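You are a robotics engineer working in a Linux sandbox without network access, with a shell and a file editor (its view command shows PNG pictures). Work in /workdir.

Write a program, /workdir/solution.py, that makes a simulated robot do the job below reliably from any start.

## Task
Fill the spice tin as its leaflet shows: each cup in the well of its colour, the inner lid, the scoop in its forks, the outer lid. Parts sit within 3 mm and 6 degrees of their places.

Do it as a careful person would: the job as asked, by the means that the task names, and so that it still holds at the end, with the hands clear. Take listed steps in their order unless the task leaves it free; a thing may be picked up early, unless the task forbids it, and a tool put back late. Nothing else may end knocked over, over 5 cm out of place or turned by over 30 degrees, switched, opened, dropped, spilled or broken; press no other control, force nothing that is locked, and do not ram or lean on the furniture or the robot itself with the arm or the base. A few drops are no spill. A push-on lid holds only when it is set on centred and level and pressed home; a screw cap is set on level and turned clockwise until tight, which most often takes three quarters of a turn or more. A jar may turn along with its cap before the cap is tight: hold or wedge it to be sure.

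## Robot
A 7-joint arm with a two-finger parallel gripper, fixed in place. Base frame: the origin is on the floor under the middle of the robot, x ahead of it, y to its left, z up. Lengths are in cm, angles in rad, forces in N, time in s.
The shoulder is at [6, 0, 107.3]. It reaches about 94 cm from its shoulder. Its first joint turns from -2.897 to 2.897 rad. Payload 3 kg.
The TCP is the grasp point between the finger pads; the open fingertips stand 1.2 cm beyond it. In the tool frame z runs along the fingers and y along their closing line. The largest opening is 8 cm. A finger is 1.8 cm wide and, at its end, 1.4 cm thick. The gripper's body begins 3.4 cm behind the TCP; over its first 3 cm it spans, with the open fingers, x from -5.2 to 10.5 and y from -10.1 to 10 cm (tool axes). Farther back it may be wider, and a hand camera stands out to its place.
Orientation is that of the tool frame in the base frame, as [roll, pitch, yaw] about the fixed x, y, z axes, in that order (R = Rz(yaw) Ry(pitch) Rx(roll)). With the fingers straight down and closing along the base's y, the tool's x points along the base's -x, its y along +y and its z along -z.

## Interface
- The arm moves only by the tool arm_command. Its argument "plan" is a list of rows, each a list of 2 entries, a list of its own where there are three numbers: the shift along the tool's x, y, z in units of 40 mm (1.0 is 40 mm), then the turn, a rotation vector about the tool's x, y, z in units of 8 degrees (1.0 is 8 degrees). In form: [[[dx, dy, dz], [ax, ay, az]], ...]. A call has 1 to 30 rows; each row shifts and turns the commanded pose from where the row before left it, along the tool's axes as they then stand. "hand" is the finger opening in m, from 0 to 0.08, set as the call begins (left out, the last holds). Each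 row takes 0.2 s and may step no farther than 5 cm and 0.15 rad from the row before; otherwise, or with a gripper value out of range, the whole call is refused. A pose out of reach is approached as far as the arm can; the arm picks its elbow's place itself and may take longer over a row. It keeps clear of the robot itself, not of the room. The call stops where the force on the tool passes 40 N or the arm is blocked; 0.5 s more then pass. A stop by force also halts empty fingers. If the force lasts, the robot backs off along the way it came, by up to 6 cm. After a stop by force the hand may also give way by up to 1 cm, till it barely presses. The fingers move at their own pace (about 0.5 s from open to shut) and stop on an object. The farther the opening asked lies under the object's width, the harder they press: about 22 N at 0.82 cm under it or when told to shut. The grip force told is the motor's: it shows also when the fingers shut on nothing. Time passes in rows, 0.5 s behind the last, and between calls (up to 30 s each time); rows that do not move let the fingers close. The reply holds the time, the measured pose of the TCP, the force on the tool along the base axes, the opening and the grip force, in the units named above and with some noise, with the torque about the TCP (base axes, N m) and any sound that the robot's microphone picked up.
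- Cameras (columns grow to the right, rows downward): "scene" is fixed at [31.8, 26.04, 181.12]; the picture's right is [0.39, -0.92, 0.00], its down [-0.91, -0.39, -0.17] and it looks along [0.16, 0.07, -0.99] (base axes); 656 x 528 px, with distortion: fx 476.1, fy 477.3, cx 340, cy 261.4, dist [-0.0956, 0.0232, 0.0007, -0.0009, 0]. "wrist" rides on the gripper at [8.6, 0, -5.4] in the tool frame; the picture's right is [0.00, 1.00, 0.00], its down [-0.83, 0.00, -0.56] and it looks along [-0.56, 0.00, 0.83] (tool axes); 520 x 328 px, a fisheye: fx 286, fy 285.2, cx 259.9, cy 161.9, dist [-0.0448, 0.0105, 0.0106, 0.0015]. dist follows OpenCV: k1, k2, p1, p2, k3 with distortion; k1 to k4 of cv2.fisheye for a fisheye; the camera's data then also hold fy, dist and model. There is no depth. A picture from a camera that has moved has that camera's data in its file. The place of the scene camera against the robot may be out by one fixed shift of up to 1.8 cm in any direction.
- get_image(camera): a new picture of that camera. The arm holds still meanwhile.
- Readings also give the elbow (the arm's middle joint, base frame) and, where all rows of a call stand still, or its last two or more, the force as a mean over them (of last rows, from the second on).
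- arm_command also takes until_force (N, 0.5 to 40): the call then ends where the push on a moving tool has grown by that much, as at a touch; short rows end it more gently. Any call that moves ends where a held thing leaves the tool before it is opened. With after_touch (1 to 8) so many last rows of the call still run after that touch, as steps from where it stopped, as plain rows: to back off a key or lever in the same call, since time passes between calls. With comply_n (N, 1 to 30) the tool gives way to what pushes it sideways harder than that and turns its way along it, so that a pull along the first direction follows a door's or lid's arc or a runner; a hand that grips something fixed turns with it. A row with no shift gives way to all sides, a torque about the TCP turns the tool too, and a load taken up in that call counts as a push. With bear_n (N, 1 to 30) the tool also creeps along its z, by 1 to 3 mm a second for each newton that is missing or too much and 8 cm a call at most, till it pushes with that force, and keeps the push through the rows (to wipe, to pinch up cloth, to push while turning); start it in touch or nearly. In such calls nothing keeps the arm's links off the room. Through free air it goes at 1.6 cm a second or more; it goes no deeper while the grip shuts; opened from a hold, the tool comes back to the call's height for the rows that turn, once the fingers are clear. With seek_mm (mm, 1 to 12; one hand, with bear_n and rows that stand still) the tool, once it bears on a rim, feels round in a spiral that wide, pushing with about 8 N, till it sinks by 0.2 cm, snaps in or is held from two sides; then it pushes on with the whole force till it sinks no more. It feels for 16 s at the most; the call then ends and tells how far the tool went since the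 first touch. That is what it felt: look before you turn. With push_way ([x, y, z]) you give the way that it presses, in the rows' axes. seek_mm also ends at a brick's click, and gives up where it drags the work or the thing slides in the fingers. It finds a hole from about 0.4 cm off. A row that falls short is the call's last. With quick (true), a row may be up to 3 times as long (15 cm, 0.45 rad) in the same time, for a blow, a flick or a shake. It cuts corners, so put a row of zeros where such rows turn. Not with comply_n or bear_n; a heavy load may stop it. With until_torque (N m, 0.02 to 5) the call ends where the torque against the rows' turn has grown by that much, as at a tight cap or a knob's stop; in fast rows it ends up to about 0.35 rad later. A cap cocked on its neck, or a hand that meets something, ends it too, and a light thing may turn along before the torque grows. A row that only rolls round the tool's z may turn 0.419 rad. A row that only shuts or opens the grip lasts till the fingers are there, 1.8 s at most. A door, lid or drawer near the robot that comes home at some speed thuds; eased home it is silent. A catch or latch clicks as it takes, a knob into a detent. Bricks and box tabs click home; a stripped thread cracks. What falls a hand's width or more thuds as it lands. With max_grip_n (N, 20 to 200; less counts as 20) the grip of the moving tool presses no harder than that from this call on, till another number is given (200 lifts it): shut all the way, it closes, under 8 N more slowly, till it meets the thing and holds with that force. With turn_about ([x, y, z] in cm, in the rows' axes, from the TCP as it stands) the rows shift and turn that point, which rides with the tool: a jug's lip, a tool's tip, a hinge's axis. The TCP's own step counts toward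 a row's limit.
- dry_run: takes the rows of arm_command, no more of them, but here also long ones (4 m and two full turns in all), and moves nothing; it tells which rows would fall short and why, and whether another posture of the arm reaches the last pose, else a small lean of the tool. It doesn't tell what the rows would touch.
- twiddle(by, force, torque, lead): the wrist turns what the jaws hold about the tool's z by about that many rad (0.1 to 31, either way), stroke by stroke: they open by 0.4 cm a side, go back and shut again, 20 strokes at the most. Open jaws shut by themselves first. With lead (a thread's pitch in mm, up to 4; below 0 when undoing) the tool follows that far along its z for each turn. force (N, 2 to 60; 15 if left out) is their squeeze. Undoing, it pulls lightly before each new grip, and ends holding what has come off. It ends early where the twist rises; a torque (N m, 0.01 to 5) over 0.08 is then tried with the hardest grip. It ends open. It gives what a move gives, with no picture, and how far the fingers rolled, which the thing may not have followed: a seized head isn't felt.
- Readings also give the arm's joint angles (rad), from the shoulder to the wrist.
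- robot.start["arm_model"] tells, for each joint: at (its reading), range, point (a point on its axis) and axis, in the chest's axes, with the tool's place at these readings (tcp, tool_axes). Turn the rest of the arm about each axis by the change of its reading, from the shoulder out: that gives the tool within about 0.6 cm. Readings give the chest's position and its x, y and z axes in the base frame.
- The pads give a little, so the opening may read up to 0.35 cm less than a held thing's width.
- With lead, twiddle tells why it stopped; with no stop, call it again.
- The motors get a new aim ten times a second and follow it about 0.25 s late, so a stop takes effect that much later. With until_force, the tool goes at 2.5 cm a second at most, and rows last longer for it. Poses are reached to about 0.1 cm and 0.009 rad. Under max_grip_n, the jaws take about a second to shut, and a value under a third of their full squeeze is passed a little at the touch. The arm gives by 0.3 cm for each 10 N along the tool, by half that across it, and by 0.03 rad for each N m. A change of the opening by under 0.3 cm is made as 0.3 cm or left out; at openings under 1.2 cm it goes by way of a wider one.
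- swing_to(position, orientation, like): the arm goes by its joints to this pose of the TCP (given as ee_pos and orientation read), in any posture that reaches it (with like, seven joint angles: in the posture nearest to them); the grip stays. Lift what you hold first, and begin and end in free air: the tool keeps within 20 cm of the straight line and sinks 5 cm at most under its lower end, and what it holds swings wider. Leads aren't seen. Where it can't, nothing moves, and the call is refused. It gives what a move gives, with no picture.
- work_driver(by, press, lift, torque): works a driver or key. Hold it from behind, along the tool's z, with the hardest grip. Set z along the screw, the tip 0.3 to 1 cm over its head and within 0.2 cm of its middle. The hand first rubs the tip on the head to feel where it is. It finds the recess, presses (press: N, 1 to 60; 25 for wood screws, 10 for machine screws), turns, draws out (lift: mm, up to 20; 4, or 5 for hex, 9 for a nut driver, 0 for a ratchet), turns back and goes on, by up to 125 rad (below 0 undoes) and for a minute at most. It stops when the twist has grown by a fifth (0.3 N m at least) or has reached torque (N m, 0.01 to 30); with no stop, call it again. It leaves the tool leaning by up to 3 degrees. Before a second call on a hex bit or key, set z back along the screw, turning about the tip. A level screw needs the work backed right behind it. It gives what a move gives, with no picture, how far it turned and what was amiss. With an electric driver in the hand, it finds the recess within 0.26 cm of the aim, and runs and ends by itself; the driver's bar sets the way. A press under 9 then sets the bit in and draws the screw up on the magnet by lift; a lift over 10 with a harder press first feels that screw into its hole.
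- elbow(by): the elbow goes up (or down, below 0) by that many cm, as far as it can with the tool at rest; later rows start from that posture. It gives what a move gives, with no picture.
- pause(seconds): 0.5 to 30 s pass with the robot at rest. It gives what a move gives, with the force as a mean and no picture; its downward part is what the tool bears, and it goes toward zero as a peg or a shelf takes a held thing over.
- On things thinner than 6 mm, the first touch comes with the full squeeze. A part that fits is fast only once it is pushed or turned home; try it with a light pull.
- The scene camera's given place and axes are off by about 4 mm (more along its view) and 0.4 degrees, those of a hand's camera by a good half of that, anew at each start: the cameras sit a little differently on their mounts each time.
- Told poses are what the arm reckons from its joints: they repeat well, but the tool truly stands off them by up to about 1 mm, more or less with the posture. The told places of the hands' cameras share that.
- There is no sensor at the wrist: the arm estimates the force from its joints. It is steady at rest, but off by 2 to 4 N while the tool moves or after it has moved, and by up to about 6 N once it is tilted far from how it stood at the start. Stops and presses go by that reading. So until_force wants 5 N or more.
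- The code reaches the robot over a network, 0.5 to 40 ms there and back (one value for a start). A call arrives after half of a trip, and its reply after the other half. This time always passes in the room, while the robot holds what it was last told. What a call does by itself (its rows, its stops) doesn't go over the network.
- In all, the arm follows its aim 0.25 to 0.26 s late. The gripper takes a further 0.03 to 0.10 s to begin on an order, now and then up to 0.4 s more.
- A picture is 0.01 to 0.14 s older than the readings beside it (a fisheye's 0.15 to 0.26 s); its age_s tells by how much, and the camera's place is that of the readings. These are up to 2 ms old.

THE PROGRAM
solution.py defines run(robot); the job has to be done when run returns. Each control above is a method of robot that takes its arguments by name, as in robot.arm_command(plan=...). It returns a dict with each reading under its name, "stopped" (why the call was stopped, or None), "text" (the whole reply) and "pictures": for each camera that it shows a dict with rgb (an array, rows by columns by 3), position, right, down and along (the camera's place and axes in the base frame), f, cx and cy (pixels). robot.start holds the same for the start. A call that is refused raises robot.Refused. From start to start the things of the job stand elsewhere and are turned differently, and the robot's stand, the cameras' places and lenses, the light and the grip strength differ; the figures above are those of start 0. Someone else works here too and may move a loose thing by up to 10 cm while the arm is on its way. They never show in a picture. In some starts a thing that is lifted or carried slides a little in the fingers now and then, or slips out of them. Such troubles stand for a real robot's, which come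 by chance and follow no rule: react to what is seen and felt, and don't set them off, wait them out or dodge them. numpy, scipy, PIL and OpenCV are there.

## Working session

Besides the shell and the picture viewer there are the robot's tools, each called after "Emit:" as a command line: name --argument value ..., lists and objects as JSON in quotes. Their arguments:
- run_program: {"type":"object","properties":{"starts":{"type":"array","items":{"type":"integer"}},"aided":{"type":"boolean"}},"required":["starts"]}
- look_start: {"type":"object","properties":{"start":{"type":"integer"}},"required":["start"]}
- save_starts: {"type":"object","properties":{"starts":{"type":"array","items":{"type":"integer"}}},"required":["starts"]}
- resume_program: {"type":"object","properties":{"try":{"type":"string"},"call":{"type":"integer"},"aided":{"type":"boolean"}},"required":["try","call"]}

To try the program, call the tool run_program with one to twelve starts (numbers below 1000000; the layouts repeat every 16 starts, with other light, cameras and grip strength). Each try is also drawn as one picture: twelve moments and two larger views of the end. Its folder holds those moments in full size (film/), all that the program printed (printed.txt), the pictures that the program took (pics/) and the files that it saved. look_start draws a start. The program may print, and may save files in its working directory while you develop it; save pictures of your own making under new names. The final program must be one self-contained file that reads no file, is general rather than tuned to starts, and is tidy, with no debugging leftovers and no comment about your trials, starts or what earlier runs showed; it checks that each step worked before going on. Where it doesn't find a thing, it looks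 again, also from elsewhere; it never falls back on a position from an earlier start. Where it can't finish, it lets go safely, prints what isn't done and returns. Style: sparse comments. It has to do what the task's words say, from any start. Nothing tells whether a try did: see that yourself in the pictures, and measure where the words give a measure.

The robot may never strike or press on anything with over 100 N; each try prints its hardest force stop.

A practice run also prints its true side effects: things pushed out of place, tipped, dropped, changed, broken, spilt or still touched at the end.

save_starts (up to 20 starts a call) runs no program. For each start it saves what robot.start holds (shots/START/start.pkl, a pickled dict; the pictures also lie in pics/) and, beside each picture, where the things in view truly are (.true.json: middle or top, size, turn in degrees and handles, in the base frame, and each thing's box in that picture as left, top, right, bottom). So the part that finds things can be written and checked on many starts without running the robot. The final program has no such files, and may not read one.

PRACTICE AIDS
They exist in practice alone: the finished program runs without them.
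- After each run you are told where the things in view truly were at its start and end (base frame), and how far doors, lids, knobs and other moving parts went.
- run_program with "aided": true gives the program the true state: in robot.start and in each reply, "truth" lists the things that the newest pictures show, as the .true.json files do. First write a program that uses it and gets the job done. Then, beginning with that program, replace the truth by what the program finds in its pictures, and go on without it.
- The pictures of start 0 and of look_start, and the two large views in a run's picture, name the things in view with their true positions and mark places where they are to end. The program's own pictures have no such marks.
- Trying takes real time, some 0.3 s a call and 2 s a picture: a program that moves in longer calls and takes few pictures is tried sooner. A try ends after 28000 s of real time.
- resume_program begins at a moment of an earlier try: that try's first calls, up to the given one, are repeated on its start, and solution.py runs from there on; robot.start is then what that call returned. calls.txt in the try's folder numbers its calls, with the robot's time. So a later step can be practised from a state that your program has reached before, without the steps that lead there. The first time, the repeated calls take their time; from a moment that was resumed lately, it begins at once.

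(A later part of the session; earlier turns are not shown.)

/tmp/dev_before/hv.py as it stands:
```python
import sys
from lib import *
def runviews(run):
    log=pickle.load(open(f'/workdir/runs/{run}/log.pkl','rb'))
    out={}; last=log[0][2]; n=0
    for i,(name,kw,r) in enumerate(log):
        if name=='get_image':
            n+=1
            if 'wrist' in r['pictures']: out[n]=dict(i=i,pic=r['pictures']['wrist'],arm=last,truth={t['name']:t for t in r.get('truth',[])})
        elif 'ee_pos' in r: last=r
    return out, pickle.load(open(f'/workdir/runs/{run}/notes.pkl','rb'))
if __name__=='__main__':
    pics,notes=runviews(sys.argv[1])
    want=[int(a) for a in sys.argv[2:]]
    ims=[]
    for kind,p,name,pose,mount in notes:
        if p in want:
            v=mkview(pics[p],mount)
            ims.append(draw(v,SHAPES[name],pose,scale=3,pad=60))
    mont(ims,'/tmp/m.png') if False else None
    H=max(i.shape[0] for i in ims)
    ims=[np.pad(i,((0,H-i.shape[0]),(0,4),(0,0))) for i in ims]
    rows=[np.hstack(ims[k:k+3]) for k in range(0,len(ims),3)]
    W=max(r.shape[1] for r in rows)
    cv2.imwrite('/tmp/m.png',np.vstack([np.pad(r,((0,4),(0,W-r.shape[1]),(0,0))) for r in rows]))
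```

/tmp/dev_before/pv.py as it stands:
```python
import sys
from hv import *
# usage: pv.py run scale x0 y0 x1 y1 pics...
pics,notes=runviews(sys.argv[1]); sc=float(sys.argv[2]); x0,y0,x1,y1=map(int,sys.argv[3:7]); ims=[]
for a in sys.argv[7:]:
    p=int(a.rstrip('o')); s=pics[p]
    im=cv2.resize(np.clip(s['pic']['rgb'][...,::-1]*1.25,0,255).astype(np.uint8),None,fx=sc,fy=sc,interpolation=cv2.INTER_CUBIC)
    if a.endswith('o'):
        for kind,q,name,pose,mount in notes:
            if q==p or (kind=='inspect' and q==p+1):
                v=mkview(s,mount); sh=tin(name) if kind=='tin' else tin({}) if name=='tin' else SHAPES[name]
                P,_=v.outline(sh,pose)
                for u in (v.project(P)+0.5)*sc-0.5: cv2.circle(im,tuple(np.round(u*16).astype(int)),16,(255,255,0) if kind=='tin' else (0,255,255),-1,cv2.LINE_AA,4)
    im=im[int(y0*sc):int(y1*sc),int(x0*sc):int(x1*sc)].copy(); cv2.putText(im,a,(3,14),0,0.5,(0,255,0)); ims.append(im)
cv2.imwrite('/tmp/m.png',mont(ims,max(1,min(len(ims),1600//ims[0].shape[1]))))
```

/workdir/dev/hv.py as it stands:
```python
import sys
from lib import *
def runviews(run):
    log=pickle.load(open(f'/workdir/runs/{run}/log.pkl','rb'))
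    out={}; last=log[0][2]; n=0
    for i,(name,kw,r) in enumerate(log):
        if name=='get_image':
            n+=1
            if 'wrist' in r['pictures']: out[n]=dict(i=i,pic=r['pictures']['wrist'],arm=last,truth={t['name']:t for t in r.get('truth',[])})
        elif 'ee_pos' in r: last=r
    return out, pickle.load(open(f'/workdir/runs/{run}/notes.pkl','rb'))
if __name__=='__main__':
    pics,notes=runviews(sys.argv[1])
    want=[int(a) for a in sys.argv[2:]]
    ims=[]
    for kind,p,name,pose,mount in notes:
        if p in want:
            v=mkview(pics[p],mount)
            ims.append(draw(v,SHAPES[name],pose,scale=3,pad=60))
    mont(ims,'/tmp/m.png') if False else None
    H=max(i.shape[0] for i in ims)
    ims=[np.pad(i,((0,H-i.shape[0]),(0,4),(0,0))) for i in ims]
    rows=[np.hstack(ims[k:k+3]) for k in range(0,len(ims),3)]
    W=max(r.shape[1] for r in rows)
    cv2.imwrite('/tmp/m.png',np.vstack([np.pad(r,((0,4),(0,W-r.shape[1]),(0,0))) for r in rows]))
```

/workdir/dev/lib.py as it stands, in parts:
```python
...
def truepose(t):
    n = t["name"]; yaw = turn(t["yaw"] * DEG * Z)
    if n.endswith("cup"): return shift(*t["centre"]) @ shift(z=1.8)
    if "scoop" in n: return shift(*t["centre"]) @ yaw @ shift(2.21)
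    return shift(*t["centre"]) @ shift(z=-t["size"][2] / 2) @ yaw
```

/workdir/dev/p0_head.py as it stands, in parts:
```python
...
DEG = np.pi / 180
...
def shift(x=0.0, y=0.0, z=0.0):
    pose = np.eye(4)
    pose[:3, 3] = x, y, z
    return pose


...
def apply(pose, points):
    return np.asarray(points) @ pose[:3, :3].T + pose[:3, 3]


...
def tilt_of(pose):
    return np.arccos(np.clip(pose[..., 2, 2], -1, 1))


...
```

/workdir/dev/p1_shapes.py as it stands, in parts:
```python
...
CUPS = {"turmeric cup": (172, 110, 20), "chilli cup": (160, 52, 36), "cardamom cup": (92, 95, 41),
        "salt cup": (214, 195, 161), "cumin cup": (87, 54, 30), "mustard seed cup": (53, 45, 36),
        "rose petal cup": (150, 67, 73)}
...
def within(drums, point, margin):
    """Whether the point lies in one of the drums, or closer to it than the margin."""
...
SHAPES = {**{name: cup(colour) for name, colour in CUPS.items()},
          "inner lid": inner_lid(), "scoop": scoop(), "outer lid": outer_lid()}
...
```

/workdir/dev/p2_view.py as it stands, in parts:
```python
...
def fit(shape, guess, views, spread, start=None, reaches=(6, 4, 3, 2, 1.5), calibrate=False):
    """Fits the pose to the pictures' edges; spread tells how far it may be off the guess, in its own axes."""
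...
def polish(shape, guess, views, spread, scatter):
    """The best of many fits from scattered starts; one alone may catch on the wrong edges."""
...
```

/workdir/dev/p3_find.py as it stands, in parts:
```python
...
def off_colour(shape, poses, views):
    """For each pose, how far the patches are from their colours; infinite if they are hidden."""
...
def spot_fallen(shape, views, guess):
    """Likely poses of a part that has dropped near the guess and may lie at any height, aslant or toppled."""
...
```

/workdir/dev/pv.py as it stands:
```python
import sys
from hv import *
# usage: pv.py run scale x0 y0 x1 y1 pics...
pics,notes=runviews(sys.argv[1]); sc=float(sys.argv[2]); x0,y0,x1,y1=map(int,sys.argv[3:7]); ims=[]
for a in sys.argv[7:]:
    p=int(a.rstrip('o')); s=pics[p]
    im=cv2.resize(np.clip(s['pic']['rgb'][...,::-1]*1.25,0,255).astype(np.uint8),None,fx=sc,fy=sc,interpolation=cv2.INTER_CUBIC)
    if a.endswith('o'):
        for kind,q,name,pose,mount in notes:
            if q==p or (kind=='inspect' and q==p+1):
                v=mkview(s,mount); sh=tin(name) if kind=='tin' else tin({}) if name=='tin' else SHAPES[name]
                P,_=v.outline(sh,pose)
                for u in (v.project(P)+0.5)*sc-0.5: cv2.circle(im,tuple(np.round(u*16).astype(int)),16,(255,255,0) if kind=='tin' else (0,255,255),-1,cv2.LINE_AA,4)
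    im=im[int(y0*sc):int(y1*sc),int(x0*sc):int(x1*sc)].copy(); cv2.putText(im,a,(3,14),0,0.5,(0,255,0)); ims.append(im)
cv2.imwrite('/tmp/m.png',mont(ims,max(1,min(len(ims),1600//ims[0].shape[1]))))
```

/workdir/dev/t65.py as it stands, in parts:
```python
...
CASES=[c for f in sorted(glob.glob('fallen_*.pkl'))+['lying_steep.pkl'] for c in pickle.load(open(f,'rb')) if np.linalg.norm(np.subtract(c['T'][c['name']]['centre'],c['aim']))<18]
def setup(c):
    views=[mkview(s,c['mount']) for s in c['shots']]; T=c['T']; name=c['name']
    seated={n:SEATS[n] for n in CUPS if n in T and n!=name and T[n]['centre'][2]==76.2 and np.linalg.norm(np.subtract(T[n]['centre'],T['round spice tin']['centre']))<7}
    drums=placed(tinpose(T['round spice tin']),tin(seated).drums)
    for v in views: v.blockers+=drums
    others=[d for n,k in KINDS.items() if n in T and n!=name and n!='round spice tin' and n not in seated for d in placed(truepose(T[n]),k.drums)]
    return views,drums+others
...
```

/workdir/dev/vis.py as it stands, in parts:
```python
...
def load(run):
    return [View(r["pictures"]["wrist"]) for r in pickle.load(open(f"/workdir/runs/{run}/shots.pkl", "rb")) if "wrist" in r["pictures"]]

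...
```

```bash
cd /workdir/runs; python - <<'E'
import pickle,numpy as np
np.set_printoptions(precision=2,suppress=True,linewidth=200)
L=pickle.load(open('/workdir/runs/043_start73/lite.pkl','rb'))
for i,(n,k,r) in enumerate(L):
    if k.get('until_force')==10 and (r['stopped'] or r['finger_gap']<4.8):
        p=next(L[j][2] for j in range(i-1,0,-1) if L[j][0]=='arm_command')
        print(i,len(k['plan']),p['ee_pos'],'->',r['ee_pos'],'F',p['ft_force'],r['ft_force'],np.array(r['joint angles']),(r['stopped'] or '')[:75])
E
```

```text
40 7 [59.82, 26.18, 83.23] -> [59.78, 26.21, 85.75] F [1.5, 2.7, 2.4] [0.7, 1.8, 0.7] [ 0.62  0.46 -0.17  2.04  0.12  0.65 -0.03] 
58 7 [55.18, 29.28, 84.1] -> [55.2, 29.24, 86.62] F [2.2, 1.3, 0.2] [0.6, 1.3, -0.8] [ 0.7   0.41 -0.18  2.07  0.16  0.76  0.34] 
364 10 [47.94, 27.34, 83.52] -> [47.86, 27.31, 79.85] F [-0.1, 4.1, 0.5] [0.9, 1.2, 2.5] [-0.02  0.5   0.56  2.27 -0.52  0.63  0.18] 
392 10 [57.41, 29.75, 83.62] -> [57.52, 29.79, 82.23] F [1.4, 3.4, 0.6] [1.2, 2.5, 2.3] [ 0.16  0.56  0.36  2.04 -0.33  0.6   1.02] stopped in row 6: the force on the tool changed by as much as was asked; th
393 6 [57.52, 29.79, 82.23] -> [57.42, 29.75, 84.19] F [1.2, 2.5, 2.3] [0.9, 2.4, -0.3] [ 0.15  0.51  0.38  2.05 -0.31  0.63  1.  ] 
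421 10 [57.53, 29.8, 83.43] -> [57.62, 29.75, 82.25] F [1.1, 2.6, -0.2] [1.6, 1.7, 1.4] [ 0.16  0.56  0.36  2.03 -0.31  0.61  1.  ] stopped in row 6: the force on the tool changed by as much as was asked; th
422 6 [57.62, 29.75, 82.25] -> [57.59, 29.74, 84.21] F [1.6, 1.7, 1.4] [1.1, 2.5, -1.7] [ 0.16  0.52  0.37  2.04 -0.3   0.65  0.99] 
448 10 [57.17, 29.9, 83.21] -> [57.22, 29.86, 81.91] F [0.4, 2.5, 0.8] [0.7, 0.8, 3.4] [ 0.2   0.55  0.32  2.04 -0.29  0.59  0.99] stopped in row 6: the force on the tool changed by as much as was asked; th
449 6 [57.22, 29.86, 81.91] -> [57.13, 29.85, 83.83] F [0.7, 0.8, 3.4] [1.1, 2.7, -0.1] [ 0.19  0.51  0.34  2.05 -0.27  0.62  0.98] 
477 10 [57.38, 29.78, 83.62] -> [57.51, 29.77, 82.27] F [1.0, 3.8, 0.5] [1.2, 2.1, 2.6] [ 0.22  0.54  0.3   2.04 -0.27  0.59  0.98] stopped in row 6: the force on the tool changed by as much as was asked; th
478 6 [57.51, 29.77, 82.27] -> [57.48, 29.75, 84.18] F [1.2, 2.1, 2.6] [1.4, 1.5, -1.1] [ 0.21  0.5   0.31  2.05 -0.25  0.63  0.96] 
504 10 [57.39, 29.69, 83.56] -> [57.47, 29.68, 82.2] F [1.2, 3.6, 0.1] [1.4, 1.6, 2.7] [ 0.23  0.54  0.29  2.04 -0.26  0.59  0.97] stopped in row 6: the force on the tool changed by as much as was asked; th
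505 6 [57.47, 29.68, 82.2] -> [57.44, 29.72, 84.13] F [1.4, 1.6, 2.7] [0.8, 2.7, -0.4] [ 0.22  0.5   0.3   2.05 -0.24  0.63  0.96] 
535 10 [57.6, 29.82, 83.54] -> [57.67, 29.84, 82.24] F [0.1, 3.0, -0.3] [0.0, 1.7, 0.7] [ 0.26  0.54  0.27  2.03 -0.24  0.6   0.95] stopped in row 6: the force on the tool changed by as much as was asked; th
536 6 [57.67, 29.84, 82.24] -> [57.65, 29.84, 84.2] F [0.0, 1.7, 0.7] [0.1, 2.3, 0.0] [ 0.25  0.5   0.28  2.04 -0.22  0.63  0.94] 
562 10 [57.46, 29.91, 83.56] -> [57.59, 29.91, 82.21] F [-0.1, 3.9, -0.9] [0.4, 1.5, 1.5] [ 0.3   0.53  0.22  2.07 -0.3   0.53  1.02] stopped in row 6: the force on the tool changed by as much as was asked; th
563 6 [57.59, 29.91, 82.21] -> [57.54, 29.85, 84.22] F [0.4, 1.5, 1.5] [0.0, 1.9, -2.0] [ 0.29  0.48  0.23  2.08 -0.28  0.56  1.  ] 
589 10 [57.54, 29.82, 83.66] -> [57.59, 29.83, 82.24] F [0.8, 4.2, 0.0] [1.6, 2.5, 1.6] [ 0.29  0.54  0.24  2.04 -0.21  0.59  0.93] stopped in row 6: the force on the tool changed by as much as was asked; th
590 6 [57.59, 29.83, 82.24] -> [57.54, 29.81, 84.18] F [1.6, 2.5, 1.6] [1.3, 3.3, -1.8] [ 0.28  0.5   0.25  2.04 -0.19  0.63  0.92] 
617 10 [57.44, 29.74, 83.47] -> [57.5, 29.75, 82.26] F [-0.1, 3.8, 0.1] [-0.6, 2.7, 2.1] [ 0.3   0.53  0.22  2.04 -0.19  0.59  0.92] stopped in row 6: the force on the tool changed by as much as was asked; th
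618 6 [57.5, 29.75, 82.26] -> [57.52, 29.75, 84.23] F [-0.6, 2.7, 2.1] [0.5, 2.1, -1.3] [ 0.3   0.49  0.23  2.05 -0.18  0.62  0.91] 
644 10 [57.18, 29.88, 83.54] -> [57.2, 29.87, 82.23] F [1.0, 2.6, 0.3] [-0.1, 1.9, 3.0] [ 0.32  0.53  0.21  2.05 -0.19  0.57  0.93] stopped in row 5: the force on the tool changed by as much as was asked; th
645 6 [57.2, 29.87, 82.23] -> [57.11, 29.85, 84.19] F [-0.1, 1.9, 3.0] [0.5, 1.2, -1.1] [ 0.31  0.48  0.22  2.06 -0.18  0.61  0.92] 
673 10 [50.53, 36.86, 83.54] -> [50.52, 37.0, 79.82] F [-0.1, 2.4, -0.6] [0.1, 1.8, 0.6] [ 0.07  0.66  0.6   2.06 -0.64  0.6  -0.71] 
703 10 [53.16, 26.25, 83.88] -> [53.22, 26.17, 80.12] F [1.2, 1.6, -0.8] [0.4, 3.1, 1.6] [-0.04  0.56  0.56  2.17 -0.86  0.67 -0.9 ] 
731 10 [55.65, 35.19, 83.95] -> [55.7, 35.29, 82.58] F [0.3, 2.5, -1.7] [0.1, 2.3, 0.7] [ 0.23  0.56  0.37  2.08 -0.47  0.43  0.44] stopped in row 7: the force on the tool changed by as much as was asked; th
732 6 [55.7, 35.29, 82.58] -> [55.7, 35.18, 84.59] F [0.1, 2.3, 0.7] [0.7, 2.7, -2.5] [ 0.2   0.51  0.4   2.09 -0.44  0.46  0.41] 
758 10 [55.67, 35.22, 84.0] -> [55.72, 35.29, 82.64] F [1.0, 2.8, 0.0] [0.2, 2.1, -0.4] [ 0.27  0.55  0.33  2.08 -0.41  0.43  0.39] stopped in row 6: the force on the tool changed by as much as was asked; th
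759 6 [55.72, 35.29, 82.64] -> [55.69, 35.19, 84.58] F [0.2, 2.1, -0.4] [1.2, 2.1, -0.7] [ 0.25  0.5   0.35  2.09 -0.39  0.46  0.37] 
785 10 [55.63, 35.26, 83.95] -> [55.71, 35.29, 82.55] F [1.2, 1.8, -1.3] [2.0, 1.8, 0.2] [ 0.29  0.55  0.31  2.08 -0.42  0.42  0.4 ] stopped in row 7: the force on the tool changed by as much as was asked; th
786 6 [55.71, 35.29, 82.55] -> [55.62, 35.24, 84.61] F [2.0, 1.8, 0.2] [1.1, 2.4, -2.8] [ 0.27  0.5   0.34  2.09 -0.39  0.46  0.38] 
814 10 [55.68, 35.24, 83.87] -> [55.67, 35.24, 82.52] F [0.6, 2.8, -0.4] [-0.5, 1.3, -0.8] [ 0.34  0.54  0.26  2.08 -0.36  0.42  0.36] stopped in row 7: the force on the tool changed by as much as was asked; th
815 6 [55.67, 35.24, 82.52] -> [55.65, 35.19, 84.52] F [-0.5, 1.3, -0.8] [0.8, 2.5, -2.4] [ 0.32  0.49  0.29  2.09 -0.33  0.45  0.33] 
841 10 [55.66, 35.21, 83.9] -> [55.71, 35.23, 82.52] F [1.1, 0.5, -0.7] [0.5, 1.7, -1.2] [ 0.33  0.54  0.27  2.08 -0.35  0.42  0.35] stopped in row 7: the force on the tool changed by as much as was asked; th
842 6 [55.71, 35.23, 82.52] -> [55.75, 35.18, 84.55] F [0.5, 1.7, -1.2] [0.3, 2.3, -2.0] [ 0.31  0.49  0.29  2.09 -0.33  0.46  0.34] 
868 10 [55.72, 35.21, 83.89] -> [55.8, 35.24, 82.56] F [2.0, 2.2, -2.1] [0.4, 2.0, 1.0] [ 0.36  0.53  0.24  2.08 -0.32  0.42  0.34] stopped in row 5: the force on the tool changed by as much as was asked; th
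869 6 [55.8, 35.24, 82.56] -> [55.76, 35.23, 84.53] F [0.4, 2.0, 1.0] [0.6, 3.1, -1.8] [ 0.35  0.49  0.26  2.09 -0.3   0.45  0.33] 
896 10 [55.6, 35.14, 83.9] -> [55.67, 35.17, 82.54] F [1.4, 2.1, -0.8] [0.9, 3.0, 0.1] [ 0.4   0.53  0.21  2.09 -0.3   0.4   0.31] stopped in row 6: the force on the tool changed by as much as was asked; th
897 6 [55.67, 35.17, 82.54] -> [55.66, 35.15, 84.56] F [0.9, 3.0, 0.1] [0.8, 3.9, -2.7] [ 0.37  0.48  0.23  2.1  -0.27  0.44  0.29] 
921 7 [72.89, 35.99, 84.08] -> [72.92, 36.0, 86.6] F [0.8, 1.9, -1.4] [0.7, 2.2, -2.0] [ 0.24  0.92  0.41  1.29 -0.56  0.97 -1.33] 
940 10 [55.71, 35.18, 83.97] -> [55.72, 35.22, 82.6] F [0.4, 2.1, -0.7] [-0.4, 2.5, -0.2] [ 0.42  0.52  0.18  2.09 -0.25  0.4   0.28] stopped in row 6: the force on the tool changed by as much as was asked; th
941 6 [55.72, 35.22, 82.6] -> [55.69, 35.2, 84.57] F [-0.4, 2.5, -0.2] [-0.3, 3.7, -2.4] [ 0.41  0.48  0.19  2.1  -0.23  0.44  0.27] 
967 10 [55.68, 35.07, 83.94] -> [55.72, 35.13, 82.6] F [1.2, 1.8, -0.8] [0.7, 2.0, 0.9] [ 0.42  0.52  0.18  2.09 -0.25  0.41  0.28] stopped in row 6: the force on the tool changed by as much as was asked; th
968 6 [55.72, 35.13, 82.6] -> [55.68, 35.12, 84.62] F [0.7, 2.0, 0.9] [1.1, 2.0, -0.6] [ 0.41  0.48  0.2   2.1  -0.23  0.45  0.27] 
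992 7 [67.75, 12.1, 83.63] -> [67.79, 12.1, 86.2] F [-0.3, 2.2, -0.4] [0.4, 2.3, -1.7] [ 0.12  0.52  0.08  1.91 -0.07  0.72  0.07] 
1011 10 [46.07, 33.0, 83.92] -> [46.11, 32.95, 80.12] F [1.1, 2.6, -0.8] [-0.8, 2.8, 0.3] [ 0.61  0.42  0.07  2.32 -0.08  0.4   1.02] 
1120 10 [51.96, 31.38, 83.95] -> [51.95, 31.41, 80.25] F [2.4, 2.3, -0.6] [0.1, 2.4, 0.6] [ 0.67  0.48 -0.07  2.19  0.07  0.47 -1.28] 
1149 10 [57.04, 29.76, 84.05] -> [57.03, 29.72, 80.3] F [-1.0, 4.9, -1.2] [1.0, 3.1, 0.8] [ 0.87  0.56 -0.31  2.13  0.24  0.36  0.41] 
1177 10 [56.31, 35.57, 83.96] -> [56.32, 35.56, 80.17] F [-0.1, 2.9, -1.0] [-0.8, 3.2, 0.4] [ 0.78  0.62 -0.17  1.95  0.17  0.58 -0.28] 
1204 7 [42.68, 62.34, 81.82] -> [42.65, 62.31, 84.33] F [0.8, 2.6, -0.6] [-0.3, 3.2, -1.6] [ 1.03  0.81  0.01  1.44 -0.01  0.89 -0.47] 
1226 4 [52.0, 31.37, 83.7] -> [51.99, 31.34, 82.46] F [-0.4, 2.3, -0.7] [0.8, 1.9, 0.0] [ 0.92  0.46 -0.3   2.19  0.26  0.54  0.43] 
1231 7 [51.95, 31.36, 80.62] -> [51.91, 31.32, 83.12] F [0.6, 2.9, 1.5] [0.2, 2.6, -2.5] [ 0.92  0.44 -0.3   2.19  0.25  0.55  0.44] 
1254 14 [53.51, 39.35, 83.54] -> [49.54, 35.62, 82.66] F [0.1, 3.9, 0.0] [2.5, 3.5, -0.3] [ 0.9   0.45 -0.2   2.17  0.17  0.53 -0.21] 
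1261 7 [49.61, 35.65, 80.89] -> [49.62, 35.62, 83.42] F [1.2, 1.7, 1.2] [0.1, 2.0, -0.9] [ 0.9   0.43 -0.2   2.18  0.16  0.54 -0.21] 
1284 8 [51.83, 31.4, 88.71] -> [51.67, 31.26, 85.91] F [2.5, 2.4, -2.4] [0.5, 1.7, -1.5] [ 0.87  0.34 -0.19  2.44  0.41 -0.05 -0.21] 
1290 7 [51.72, 31.25, 83.1] -> [51.7, 31.34, 85.61] F [0.9, 1.6, 0.2] [1.4, 2.4, -1.5] [ 0.86  0.35 -0.18  2.44  0.41 -0.06 -0.21] 
```

```bash
cd /workdir/dev; grep -nE "turmeric|places|neighb" ../runs/043_start73/debug.txt | grep -v "  grasp" | tail -16 | cut -c1-200; sed -n '/rose petal/,$p' ../runs/043_start78/debug.txt | grep -E "SOUND|fallen|inspect|places|lower" | head -14 | cut -c1-200; python pv.py 043_start73 1 0 0 520 328 29 30 31 32 33 34 73 74o 75o
```

```text
22:[242 p106] inspect turmeric cup NONE score 0.59/0.43
23:[268 p118] fallen turmeric cup NONE score 0.58/0.53
24:[284 p126] survey {'turm': 1, 'chil': 1, 'card': 2, 'salt': 2, 'must': 3, 'rose': 1, 'inne': 1, 'scoo': 3, 'oute': 1} wrong: ['turmeric cup']
25:[302 p135] inspect turmeric cup NONE score 0.58/0.53
26:[320 p144] inspect turmeric cup NONE score 0.58/0.53
27:[347 p156] fallen turmeric cup NONE score 0.58/0.53
209:[1028 p313] inspect turmeric cup NONE score 0.65/0.52
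210:[1034 p316] inspect turmeric cup NONE score 0.65/0.52
211:[1054 p325] fallen turmeric cup true [56.7, 32.1, 77.2] err [-0.03 -0.05  0.03] tilt 179.6/180 score 0.57/0.48
213:[1054 p325] neighbours False
215:[1054 p325] places [([65.7, 20.8], 0.13, 8.6), ([68.1, 12.2], 0.07, 13.2), ([77.0, 5.4], 1.0, 11.6), ([64.2, 22.7], 1.0, 6.2), ([68.2, 28.8], 0.96, 6.9)]
220:[1085 p334] fallen turmeric cup true [65.2, 19.9, 77.1] err [-0.09 -0.02 -0.04] tilt 90.3/90 score 0.56/0.38
222:[1085 p334] neighbours False
224:[1085 p334] places [([72.7, 11.6], 0.06, 9.7), ([65.7, 20.8], 1.0, 8.6), ([68.1, 12.2], 0.18, 13.2), ([70.4, 14.9], 0.31, 9.9), ([77.0, 5.4], 0.62, 11.6)]
229:[1107 p339] inspect turmeric cup true [70.9, 11.5, 76.6] err [-0.1  -0.12 -0.1 ] tilt 0.6/0 score 0.68/0.51
236:[1131 p345] inspect turmeric cup true [52.1, 31.5, 76.2] err [-0.1  -0.16 -0.03] tilt 1.7/0 score 0.61/0.52
[199 p61] inspect rose petal cup true [58.7, 11.8, 76.6] err [-0.04 -0.01 -0.04] tilt 0.4/0 score 0.66/0.57
[210 p63] SOUND ['stopped in row 12: the held thing left the tool; the commanded pose is now the measured one']
[219 p66] inspect rose petal cup NONE score 0.57/0.66
[232 p72] fallen rose petal cup true [50.4, 30.3, 75.8] err [-0.03 -0.02  0.  ] tilt 179.8/180 score 0.62/0.46
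[236 p74] inspect scoop true [29.0, 55.9, 75.9] err [-0.08 -0.02  0.06] tilt 1.5/0 dyaw 0.1 score 0.71
[250 p80] fallen rose petal cup true [50.4, 30.3, 75.8] err [-0.05  0.02  0.03] tilt 179.5/180 score 0.58/0.42
[250 p80] places [([52.3, 19.1], 0.82, 13.9), ([60.9, 24.5], 0.08, 6.7), ([58.6, 11.8], 0.84, 14.7), ([55.2, 19.4], 0.27, 13.6), ([25.4, 41.4], 1.0, 12.8)]
[264 p83]   lower height 0.16 twist -7 stretch 60.0 off [0.06 0.02] F [1.0, -0.7, -2.1]
[281 p89] fallen rose petal cup true [53.8, 19.3, 77.1] err [-0.03 -0.   -0.02] tilt 90.2/90 score 0.57/0.43
[281 p89] places [([52.3, 19.1], 0.91, 13.9), ([58.6, 11.8], 0.94, 14.7), ([46.5, 24.8], 0.24, 9.2), ([42.8, 26.7], 0.25, 9.0), ([25.4, 41.4], 1.0, 12.8)]
[295 p92]   lower height -0.01 twist -7 stretch 53.5 off [-0.02 -0.04] F [0.9, -2.1, 0.7]
[305 p94] inspect rose petal cup true [54.5, 19.6, 76.6] err [-0.02 -0.06  0.09] tilt 1.2/0 score 0.64/0.51
[321 p98]   lower height -0.03 twist -64 stretch 51.3 off [0.02 0.06] F [0.3, 0.5, 0.6]
[329 p100] inspect rose petal cup true [46.6, 43.5, 76.2] err [-0.12  0.04 -0.01] tilt 1.0/0 score 0.65/0.58
```

View /tmp/m.png

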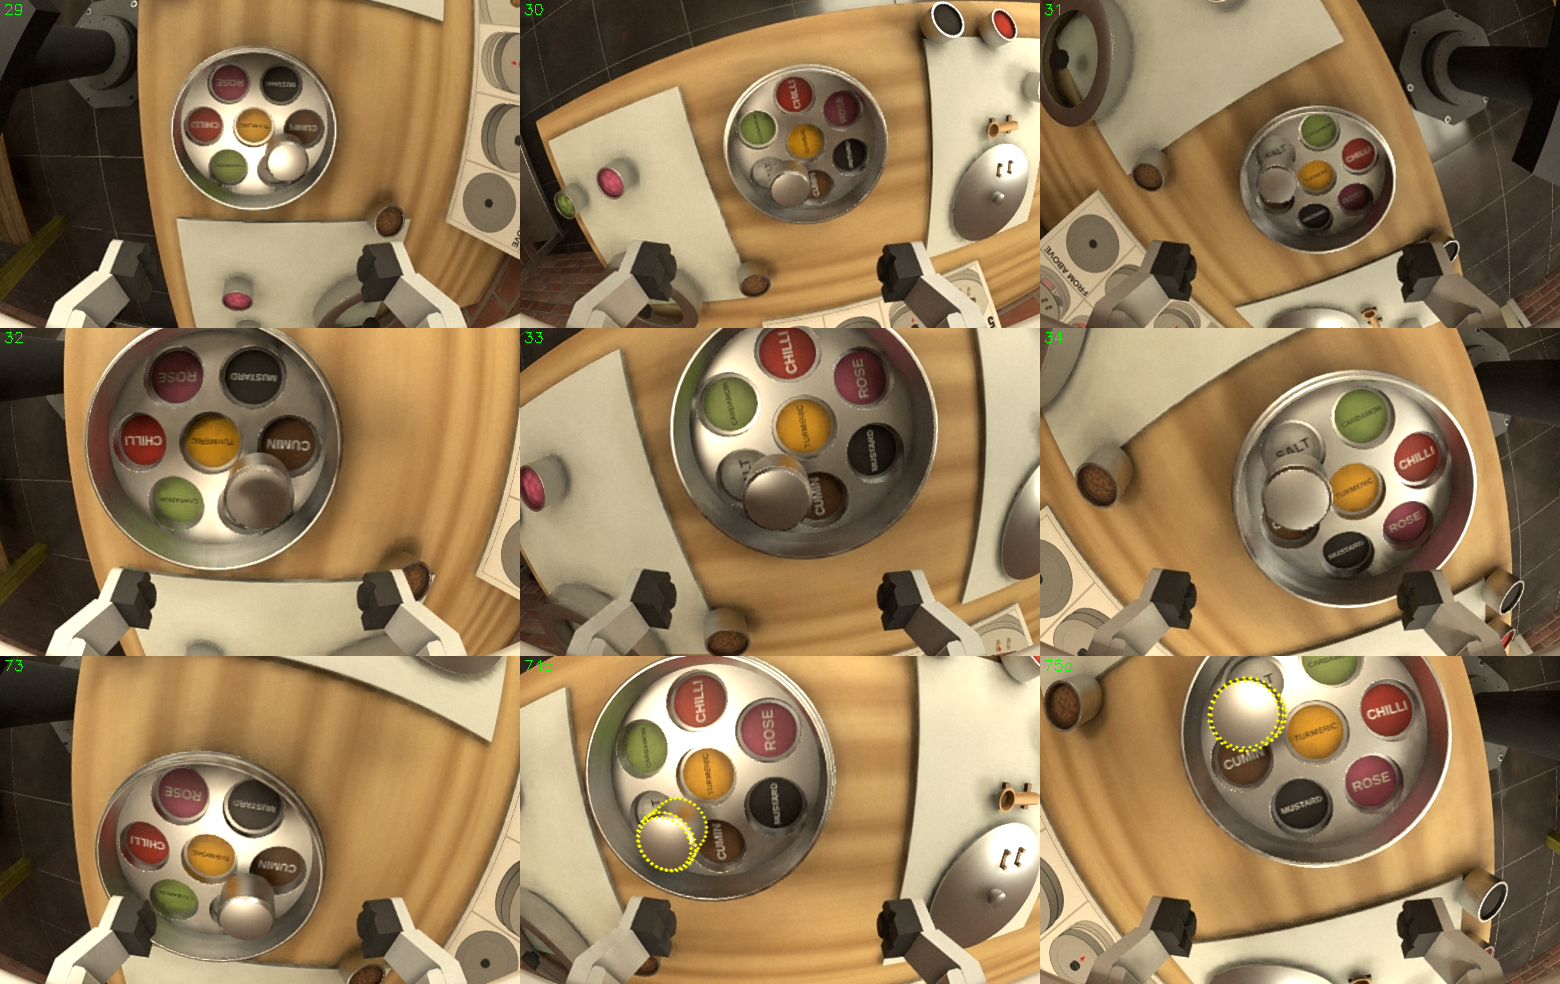

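```bash
cd /workdir/dev; cat drops.py | head -30; python drops.py 2>&1 | tail -45 | cut -c1-200
```

```text
import pickle,sys,glob,numpy as np
np.set_printoptions(precision=1,suppress=True,linewidth=200)
for f in sorted(sum([glob.glob(f'/workdir/runs/{a}*/lite.pkl') for a in sys.argv[1:]],[])):
    log=pickle.load(open(f,'rb')); truth={}; last=None; tclose=0
    for i,(n,kw,r) in enumerate(log):
        prev=dict(truth)
        for t in r.get('truth',[]): truth[t['name']]=t
        if kw.get('hand')==0.0: tclose=r['time_s']; pclose=np.array(r['ee_pos']); gf=r['finger_force']
        if 'left the tool' in (r.get('stopped') or ''):
            name=min((k for k in prev if 'centre' in prev[k] and 'board' not in k and 'tin' not in k),key=lambda k:np.linalg.norm(np.array(prev[k]['centre'])-np.array(last['ee_pos'])))
            later=[t for _,_,q in log[i:i+9] for t in q.get('truth',[]) if t['name']==name]
            e=later[-1] if later else None
            print(f.split('/')[-2],i,name[:8],f"gf {gf:.0f} dt {r['time_s']-tclose:.1f} row {r['stopped'].split(':')[0][15:]}/{len(kw['plan'])} tcp rel {np.array(r['ee_pos'])-pclose}", 'landed',None if e is None else (np.array(e['centre'][:2])-np.array(r['ee_pos'][:2]),e['centre'][2],e['tilt']))
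        if 'ee_pos' in r: last=r
```

```bash
cd /workdir/dev; sed -i "s/^for run in \[.*\]:/for run in sys.argv[1:]:/" t68.py; python t68.py 043_start73 043_start78; cat > t69.py <<'E'
from t65 import *
def ev(c):
    t=c['T'][c['name']]
    views,drums=setup(c); sh=SHAPES[c['name']]
    dist=np.linalg.norm(views[1].eye-c['aim'])
    L=spot_fallen(sh,views,shift(*c['aim'][:2],78.4))
    L=[p for p in L if not within(drums,apply(p,-1.8*Z),1)]
    d=lambda p: np.linalg.norm(apply(p,-1.8*Z)-t['centre'])
    s=f"{c['run']} {c['ps'][0]} tilt {t['tilt']} dist {dist:.0f} off {np.linalg.norm(c['aim'][:2]-t['centre'][:2]):.0f} found {[(round(float(d(p)),1),round(tilt_of(p)/DEG)) for p in L[:3]]}"
    if dist<25 and t['tilt']>170:
        scatter = np.array(sh.spread) * [0.1, 0.1, 0.3, 1, 1, 0.1]
        for g in (truepose(t)@sh.flip,truepose(t)):
            f=polish(sh,g,views,sh.spread,scatter)
            each=[fit(sh,f.pose,[v],[1e-3]*6,reaches=(1.5,)).score for v in views]
            s+=f"\n     d {d(f.pose):5.2f} tilt {tilt_of(f.pose)/DEG:.0f} score {f.score:.2f} each {np.round(each,2)} miss {off_colour(sh,[f.pose],views)[0]:.2f} {np.array([off_colour(SHAPES[n],[f.pose],views)[0] for n in CUPS])}"
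    return s
if __name__=='__main__':
    with Pool(2) as p:
        for s in p.imap(ev,[c for c in CASES if c['run'].startswith(tuple(sys.argv[1:]))]):
            if s: print(s,flush=True)
E
time python t69.py 043
```

```text
043_start73 17
043_start78 6
043_start73 29 tilt 180 dist 31 off 3 found [(0.1, 180), (35.9, 166), (7.3, 175)]
043_start73 32 tilt 180 dist 20 off 0 found [(0.0, 180)]
     d  0.04 tilt 180 score 0.59 each [0.59 0.55 0.62] miss inf [inf inf inf inf inf inf inf]
     d  0.12 tilt 1 score 0.52 each [0.49 0.55 0.52] miss 1.26 [1.26 0.9  0.56 0.34 0.42 0.16 0.68]
043_start73 38 tilt 180 dist 20 off 3 found [(0.1, 180)]
     d  0.07 tilt 180 score 0.57 each [0.6  0.53 0.56] miss inf [inf inf inf inf inf inf inf]
     d  0.19 tilt 2 score 0.49 each [0.5  0.44 0.52] miss 1.23 [1.23 0.85 0.56 0.43 0.34 0.13 0.67]
043_start73 67 tilt 180 dist 46 off 3 found [(0.0, 179), (10.1, 178), (8.3, 168)]
043_start73 73 tilt 180 dist 20 off 8 found [(0.0, 179), (31.5, 168)]
     d  0.05 tilt 180 score 0.62 each [0.52 0.63 0.71] miss inf [inf inf inf inf inf inf inf]
     d  0.18 tilt 1 score 0.53 each [0.49 0.5  0.62] miss 1.29 [1.29 0.94 0.6  0.14 0.52 0.37 0.69]
043_start73 78 tilt 180 dist 31 off 0 found [(0.1, 180), (33.5, 172)]
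043_start73 84 tilt 180 dist 20 off 3 found [(0.0, 179), (26.3, 174)]
     d  0.03 tilt 180 score 0.57 each [0.55 0.52 0.61] miss inf [inf inf inf inf inf inf inf]
     d  0.19 tilt 2 score 0.52 each [0.47 0.52 0.56] miss 1.24 [1.24 0.89 0.55 0.42 0.38 0.11 0.69]
043_start73 107 tilt 180 dist 47 off 0 found [(0.1, 180), (9.8, 170), (7.3, 174)]
043_start73 116 tilt 180 dist 20 off 0 found [(0.1, 180)]
     d  0.05 tilt 180 score 0.58 each [0.58 0.53 0.62] miss inf [inf inf inf inf inf inf inf]
     d  0.12 tilt 1 score 0.52 each [0.48 0.54 0.55] miss 1.26 [1.26 0.89 0.57 0.34 0.41 0.16 0.69]
043_start73 145 tilt 180 dist 24 off 0 found [(0.0, 180), (7.2, 179)]
     d  0.05 tilt 180 score 0.58 each [0.65 0.48 0.62] miss inf [inf inf inf inf inf inf inf]
     d  0.15 tilt 1 score 0.55 each [0.53 0.49 0.62] miss 1.29 [1.29 0.94 0.58 0.21 0.49 0.29 0.69]
043_start73 151 tilt 180 dist 20 off 7 found [(0.1, 179)]
     d  0.09 tilt 180 score 0.59 each [0.59 0.52 0.63] miss inf [inf inf inf inf inf inf inf]
     d  0.18 tilt 3 score 0.51 each [0.53 0.51 0.48] miss 1.21 [1.21 0.83 0.55 0.45 0.32 0.12 0.66]
043_start73 317 tilt 180 dist 31 off 5 found [(0.1, 180)]
043_start73 323 tilt 180 dist 20 off 5 found [(0.1, 180)]
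     d  0.06 tilt 180 score 0.57 each [0.59 0.57 0.52] miss inf [inf inf inf inf inf inf inf]
     d  0.23 tilt 1 score 0.48 each [0.48 0.4  0.54] miss 1.27 [1.27 0.9  0.57 0.29 0.44 0.21 0.67]
043_start73 329 tilt 90 dist 32 off 3 found [(0.1, 90), (0.1, 88), (18.0, 88)]
043_start73 332 tilt 90 dist 20 off 2 found [(0.1, 90), (0.2, 86)]
043_start78 67 tilt 180 dist 32 off 4 found [(0.0, 179)]
043_start78 70 tilt 180 dist 20 off 0 found [(0.0, 180)]
     d  0.03 tilt 180 score 0.62 each [0.61 0.6  0.66] miss inf [inf inf inf inf inf inf inf]
     d  0.30 tilt 1 score 0.46 each [0.48 0.45 0.43] miss 0.67 [1.24 0.91 0.58 0.17 0.48 0.36 0.67]
043_start78 75 tilt 180 dist 32 off 0 found [(0.0, 179)]
043_start78 78 tilt 180 dist 20 off 0 found [(0.1, 180)]
     d  0.06 tilt 179 score 0.58 each [0.53 0.61 0.58] miss inf [inf inf inf inf inf inf inf]
     d  0.27 tilt 2 score 0.42 each [0.45 0.44 0.37] miss 0.67 [1.24 0.9  0.57 0.18 0.48 0.34 0.67]
043_start78 84 tilt 90 dist 32 off 3 found [(0.1, 90), (0.2, 93)]
043_start78 87 tilt 90 dist 20 off 2 found [(0.0, 90), (0.1, 87)]
real	2m25.567s
user	4m24.628s
sys	0m19.522s
```

```bash
cd /workdir/dev; python - <<'E'
import re,glob,numpy as np
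D=[]
for f in glob.glob('/workdir/runs/0[34]*/debug.txt'):
    for l in open(f):
        m=re.search(r'(inspect|fallen) (.*?) cup true \[.*, ([\d.]+)\] .* tilt ([\d.]+)/(\d+) score ([\d.]+)/([\d.]+)',l)
        if m and int(m[5])<30: D.append((float(m[6])-float(m[7]),float(m[3])==76.2 and int(m[5])<3,float(m[6])))
D=np.array(D)
for k in (0,1): print('in tin' if k else 'loose',(D[:,1]==k).sum(),np.percentile(D[D[:,1]==k,0],[0,1,5,25,50,100]).round(2),np.percentile(D[D[:,1]==k,2],[0,1,5,25,50,100]).round(2))
E
python drops.py 0 | cut -c1-190
```

```text
loose 444 [-0.03  0.    0.04  0.09  0.11  0.22] [0.49 0.53 0.58 0.63 0.66 0.85]
in tin 254 [-0.07 -0.04  0.01  0.07  0.1   0.18] [0.48 0.51 0.54 0.6  0.64 0.75]
019_start0 98 turmeric gf 22 dt 8.7 row 9/10 tcp rel [-2.1 21.8  2.2] landed (array([ 0. , -0.2]), 76.2, 0)
020_start0 74 turmeric gf 22 dt 1.8 row 7/10 tcp rel [-0.   0.1  6. ] landed (array([-35.8, 116.7]), 1.8, 0)
020_start5 204 chilli c gf 39 dt 1.6 row 5/10 tcp rel [-0.1 -0.   5. ] landed (array([ 0.2, -0.8]), 76.3, 168)
022_start35 323 wooden s gf 30 dt 2.0 row 8/10 tcp rel [0.1 0.1 6.6] landed (array([ 0.2, -0.1]), 75.9, 0)
023_start38 69 wooden s gf 27 dt 5.0 row 9/23 tcp rel [10.2 -8.2  6.7] landed (array([-0.7,  2. ]), 75.3, 0)
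024_start44 173 turmeric gf 31 dt 2.1 row 8/9 tcp rel [-0.   0.   5.6] landed (array([-0.6, -0.1]), 76.6, 0)
028_start44 138 outer li gf 31 dt 2.6 row 10/12 tcp rel [0.  0.  8.5] landed (array([0.2, 0.1]), 77.7, 0)
029_start44 114 salt cup gf 31 dt 2.0 row 8/10 tcp rel [0.  0.  6.4] landed (array([-89.3, 159.3]), 2.3, 90)
029_start53 64 chilli c gf 27 dt 1.5 row 5/9 tcp rel [-0.  0.  5.] landed (array([0.2, 0.4]), 76.6, 0)
029_start53 81 chilli c gf 27 dt 1.6 row 5/9 tcp rel [-0. -0.  5.] landed (array([-0.6, -0.5]), 76.6, 0)
029_start53 278 salt cup gf 27 dt 1.6 row 5/9 tcp rel [-0.  -0.   4.9] landed (array([ 0.2, -0.1]), 76.6, 0)
032_start56 257 inner li gf 24 dt 2.3 row 8/10 tcp rel [-0.   0.   6.5] landed (array([ 0.2, -0. ]), 76.0, 0)
032_start58 209 rose pet gf 22 dt 1.6 row 6/10 tcp rel [0.  0.  5.2] landed (array([-2.7, -0.6]), 75.8, 0)
032_start58 256 inner li gf 23 dt 2.1 row 5/10 tcp rel [0.  0.  5.1] landed (array([ 0.1, -0. ]), 76.0, 0)
032_start60 36 turmeric gf 34 dt 1.9 row 7/9 tcp rel [0.  0.1 5.5] landed (array([-0.,  0.]), 76.6, 0)
033_start33 86 inner li gf 25 dt 2.0 row 5/10 tcp rel [-0.   0.   4.9] landed (array([ 0.3, -0.2]), 78.5, 18)
034_start38 37 turmeric gf 27 dt 4.1 row 6/14 tcp rel [-5.   8.2  5.5] landed (array([ 2. , -3.2]), 76.3, 17)
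039_start33 118 turmeric gf 25 dt 4.6 row 7/18 tcp rel [3.1 7.4 6.3] landed (array([-3.3,  1.7]), 75.8, 0)
041_start63 156 cardamom gf 36 dt 1.9 row 7/9 tcp rel [-0.   0.   5.6] landed (array([-1. ,  0.3]), 76.4, 19)
041_start63 191 cardamom gf 36 dt 5.2 row 10/11 tcp rel [10.9 -4.2  5.6] landed (array([-0.1, -0. ]), 76.6, 0)
041_start63 238 cumin cu gf 36 dt 1.8 row 6/10 tcp rel [-0.   0.1  5.8] landed (array([0.7, 0.1]), 76.4, 19)
041_start68 139 mustard  gf 31 dt 1.9 row 7/10 tcp rel [-0.   0.1  6.2] landed (array([0.6, 0.2]), 75.8, 0)
043_start70 69 chilli c gf 24 dt 4.3 row 8/20 tcp rel [ 9.2 -3.4  5.6] landed (array([-4.9,  2.8]), 76.6, 0)
043_start70 329 outer li gf 24 dt 2.2 row 8/13 tcp rel [-0.  0.  8.] landed (array([0.8, 0. ]), 77.6, 4)
043_start72 179 cardamom gf 28 dt 4.4 row 8/30 tcp rel [-1.7  6.7  5.5] landed (array([ 1.1, -2.2]), 76.6, 0)
043_start72 254 rose pet gf 28 dt 4.0 row 6/21 tcp rel [-2.2  5.2  5.6] landed (array([ 1.1, -3. ]), 76.6, 0)
043_start73 39 turmeric gf 31 dt 4.0 row 6/14 tcp rel [-5.9  5.4  5.6] landed (array([ 1.5, -2.2]), 76.3, 18)
043_start73 57 turmeric gf 31 dt 5.1 row 10/18 tcp rel [-5.7  5.   6. ] landed (array([1.4, 2.6]), 77.2, 180)
043_start73 920 cumin cu gf 31 dt 1.9 row 6/10 tcp rel [-0.1  0.1  5.9] landed (array([0.3, 0.7]), 76.2, 14)
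043_start73 991 rose pet gf 31 dt 1.7 row 6/9 tcp rel [-0.  -0.   5.2] landed (array([0.5, 0.1]), 76.6, 0)
043_start73 1203 inner li gf 31 dt 2.2 row 5/10 tcp rel [0.  0.  4.6] landed (array([-0.1,  0.1]), 76.0, 0)
043_start74 39 turmeric gf 35 dt 5.6 row 12/21 tcp rel [-7.8  6.3  6. ] landed (array([ 1.2, -1.9]), 76.8, 21)
043_start78 210 rose pet gf 32 dt 5.4 row 12/25 tcp rel [-3.8 17.8  5.5] landed (array([-4.1,  0.8]), 75.8, 180)
043_start83 183 cumin cu gf 40 dt 5.3 row 12/30 tcp rel [ 0.4 14.6  5.5] landed (array([ 0. , -3.3]), 76.6, 0)
043_start83 260 inner li gf 40 dt 2.4 row 6/11 tcp rel [0.  0.  5.1] landed (array([-0. ,  0.1]), 75.9, 5)
```

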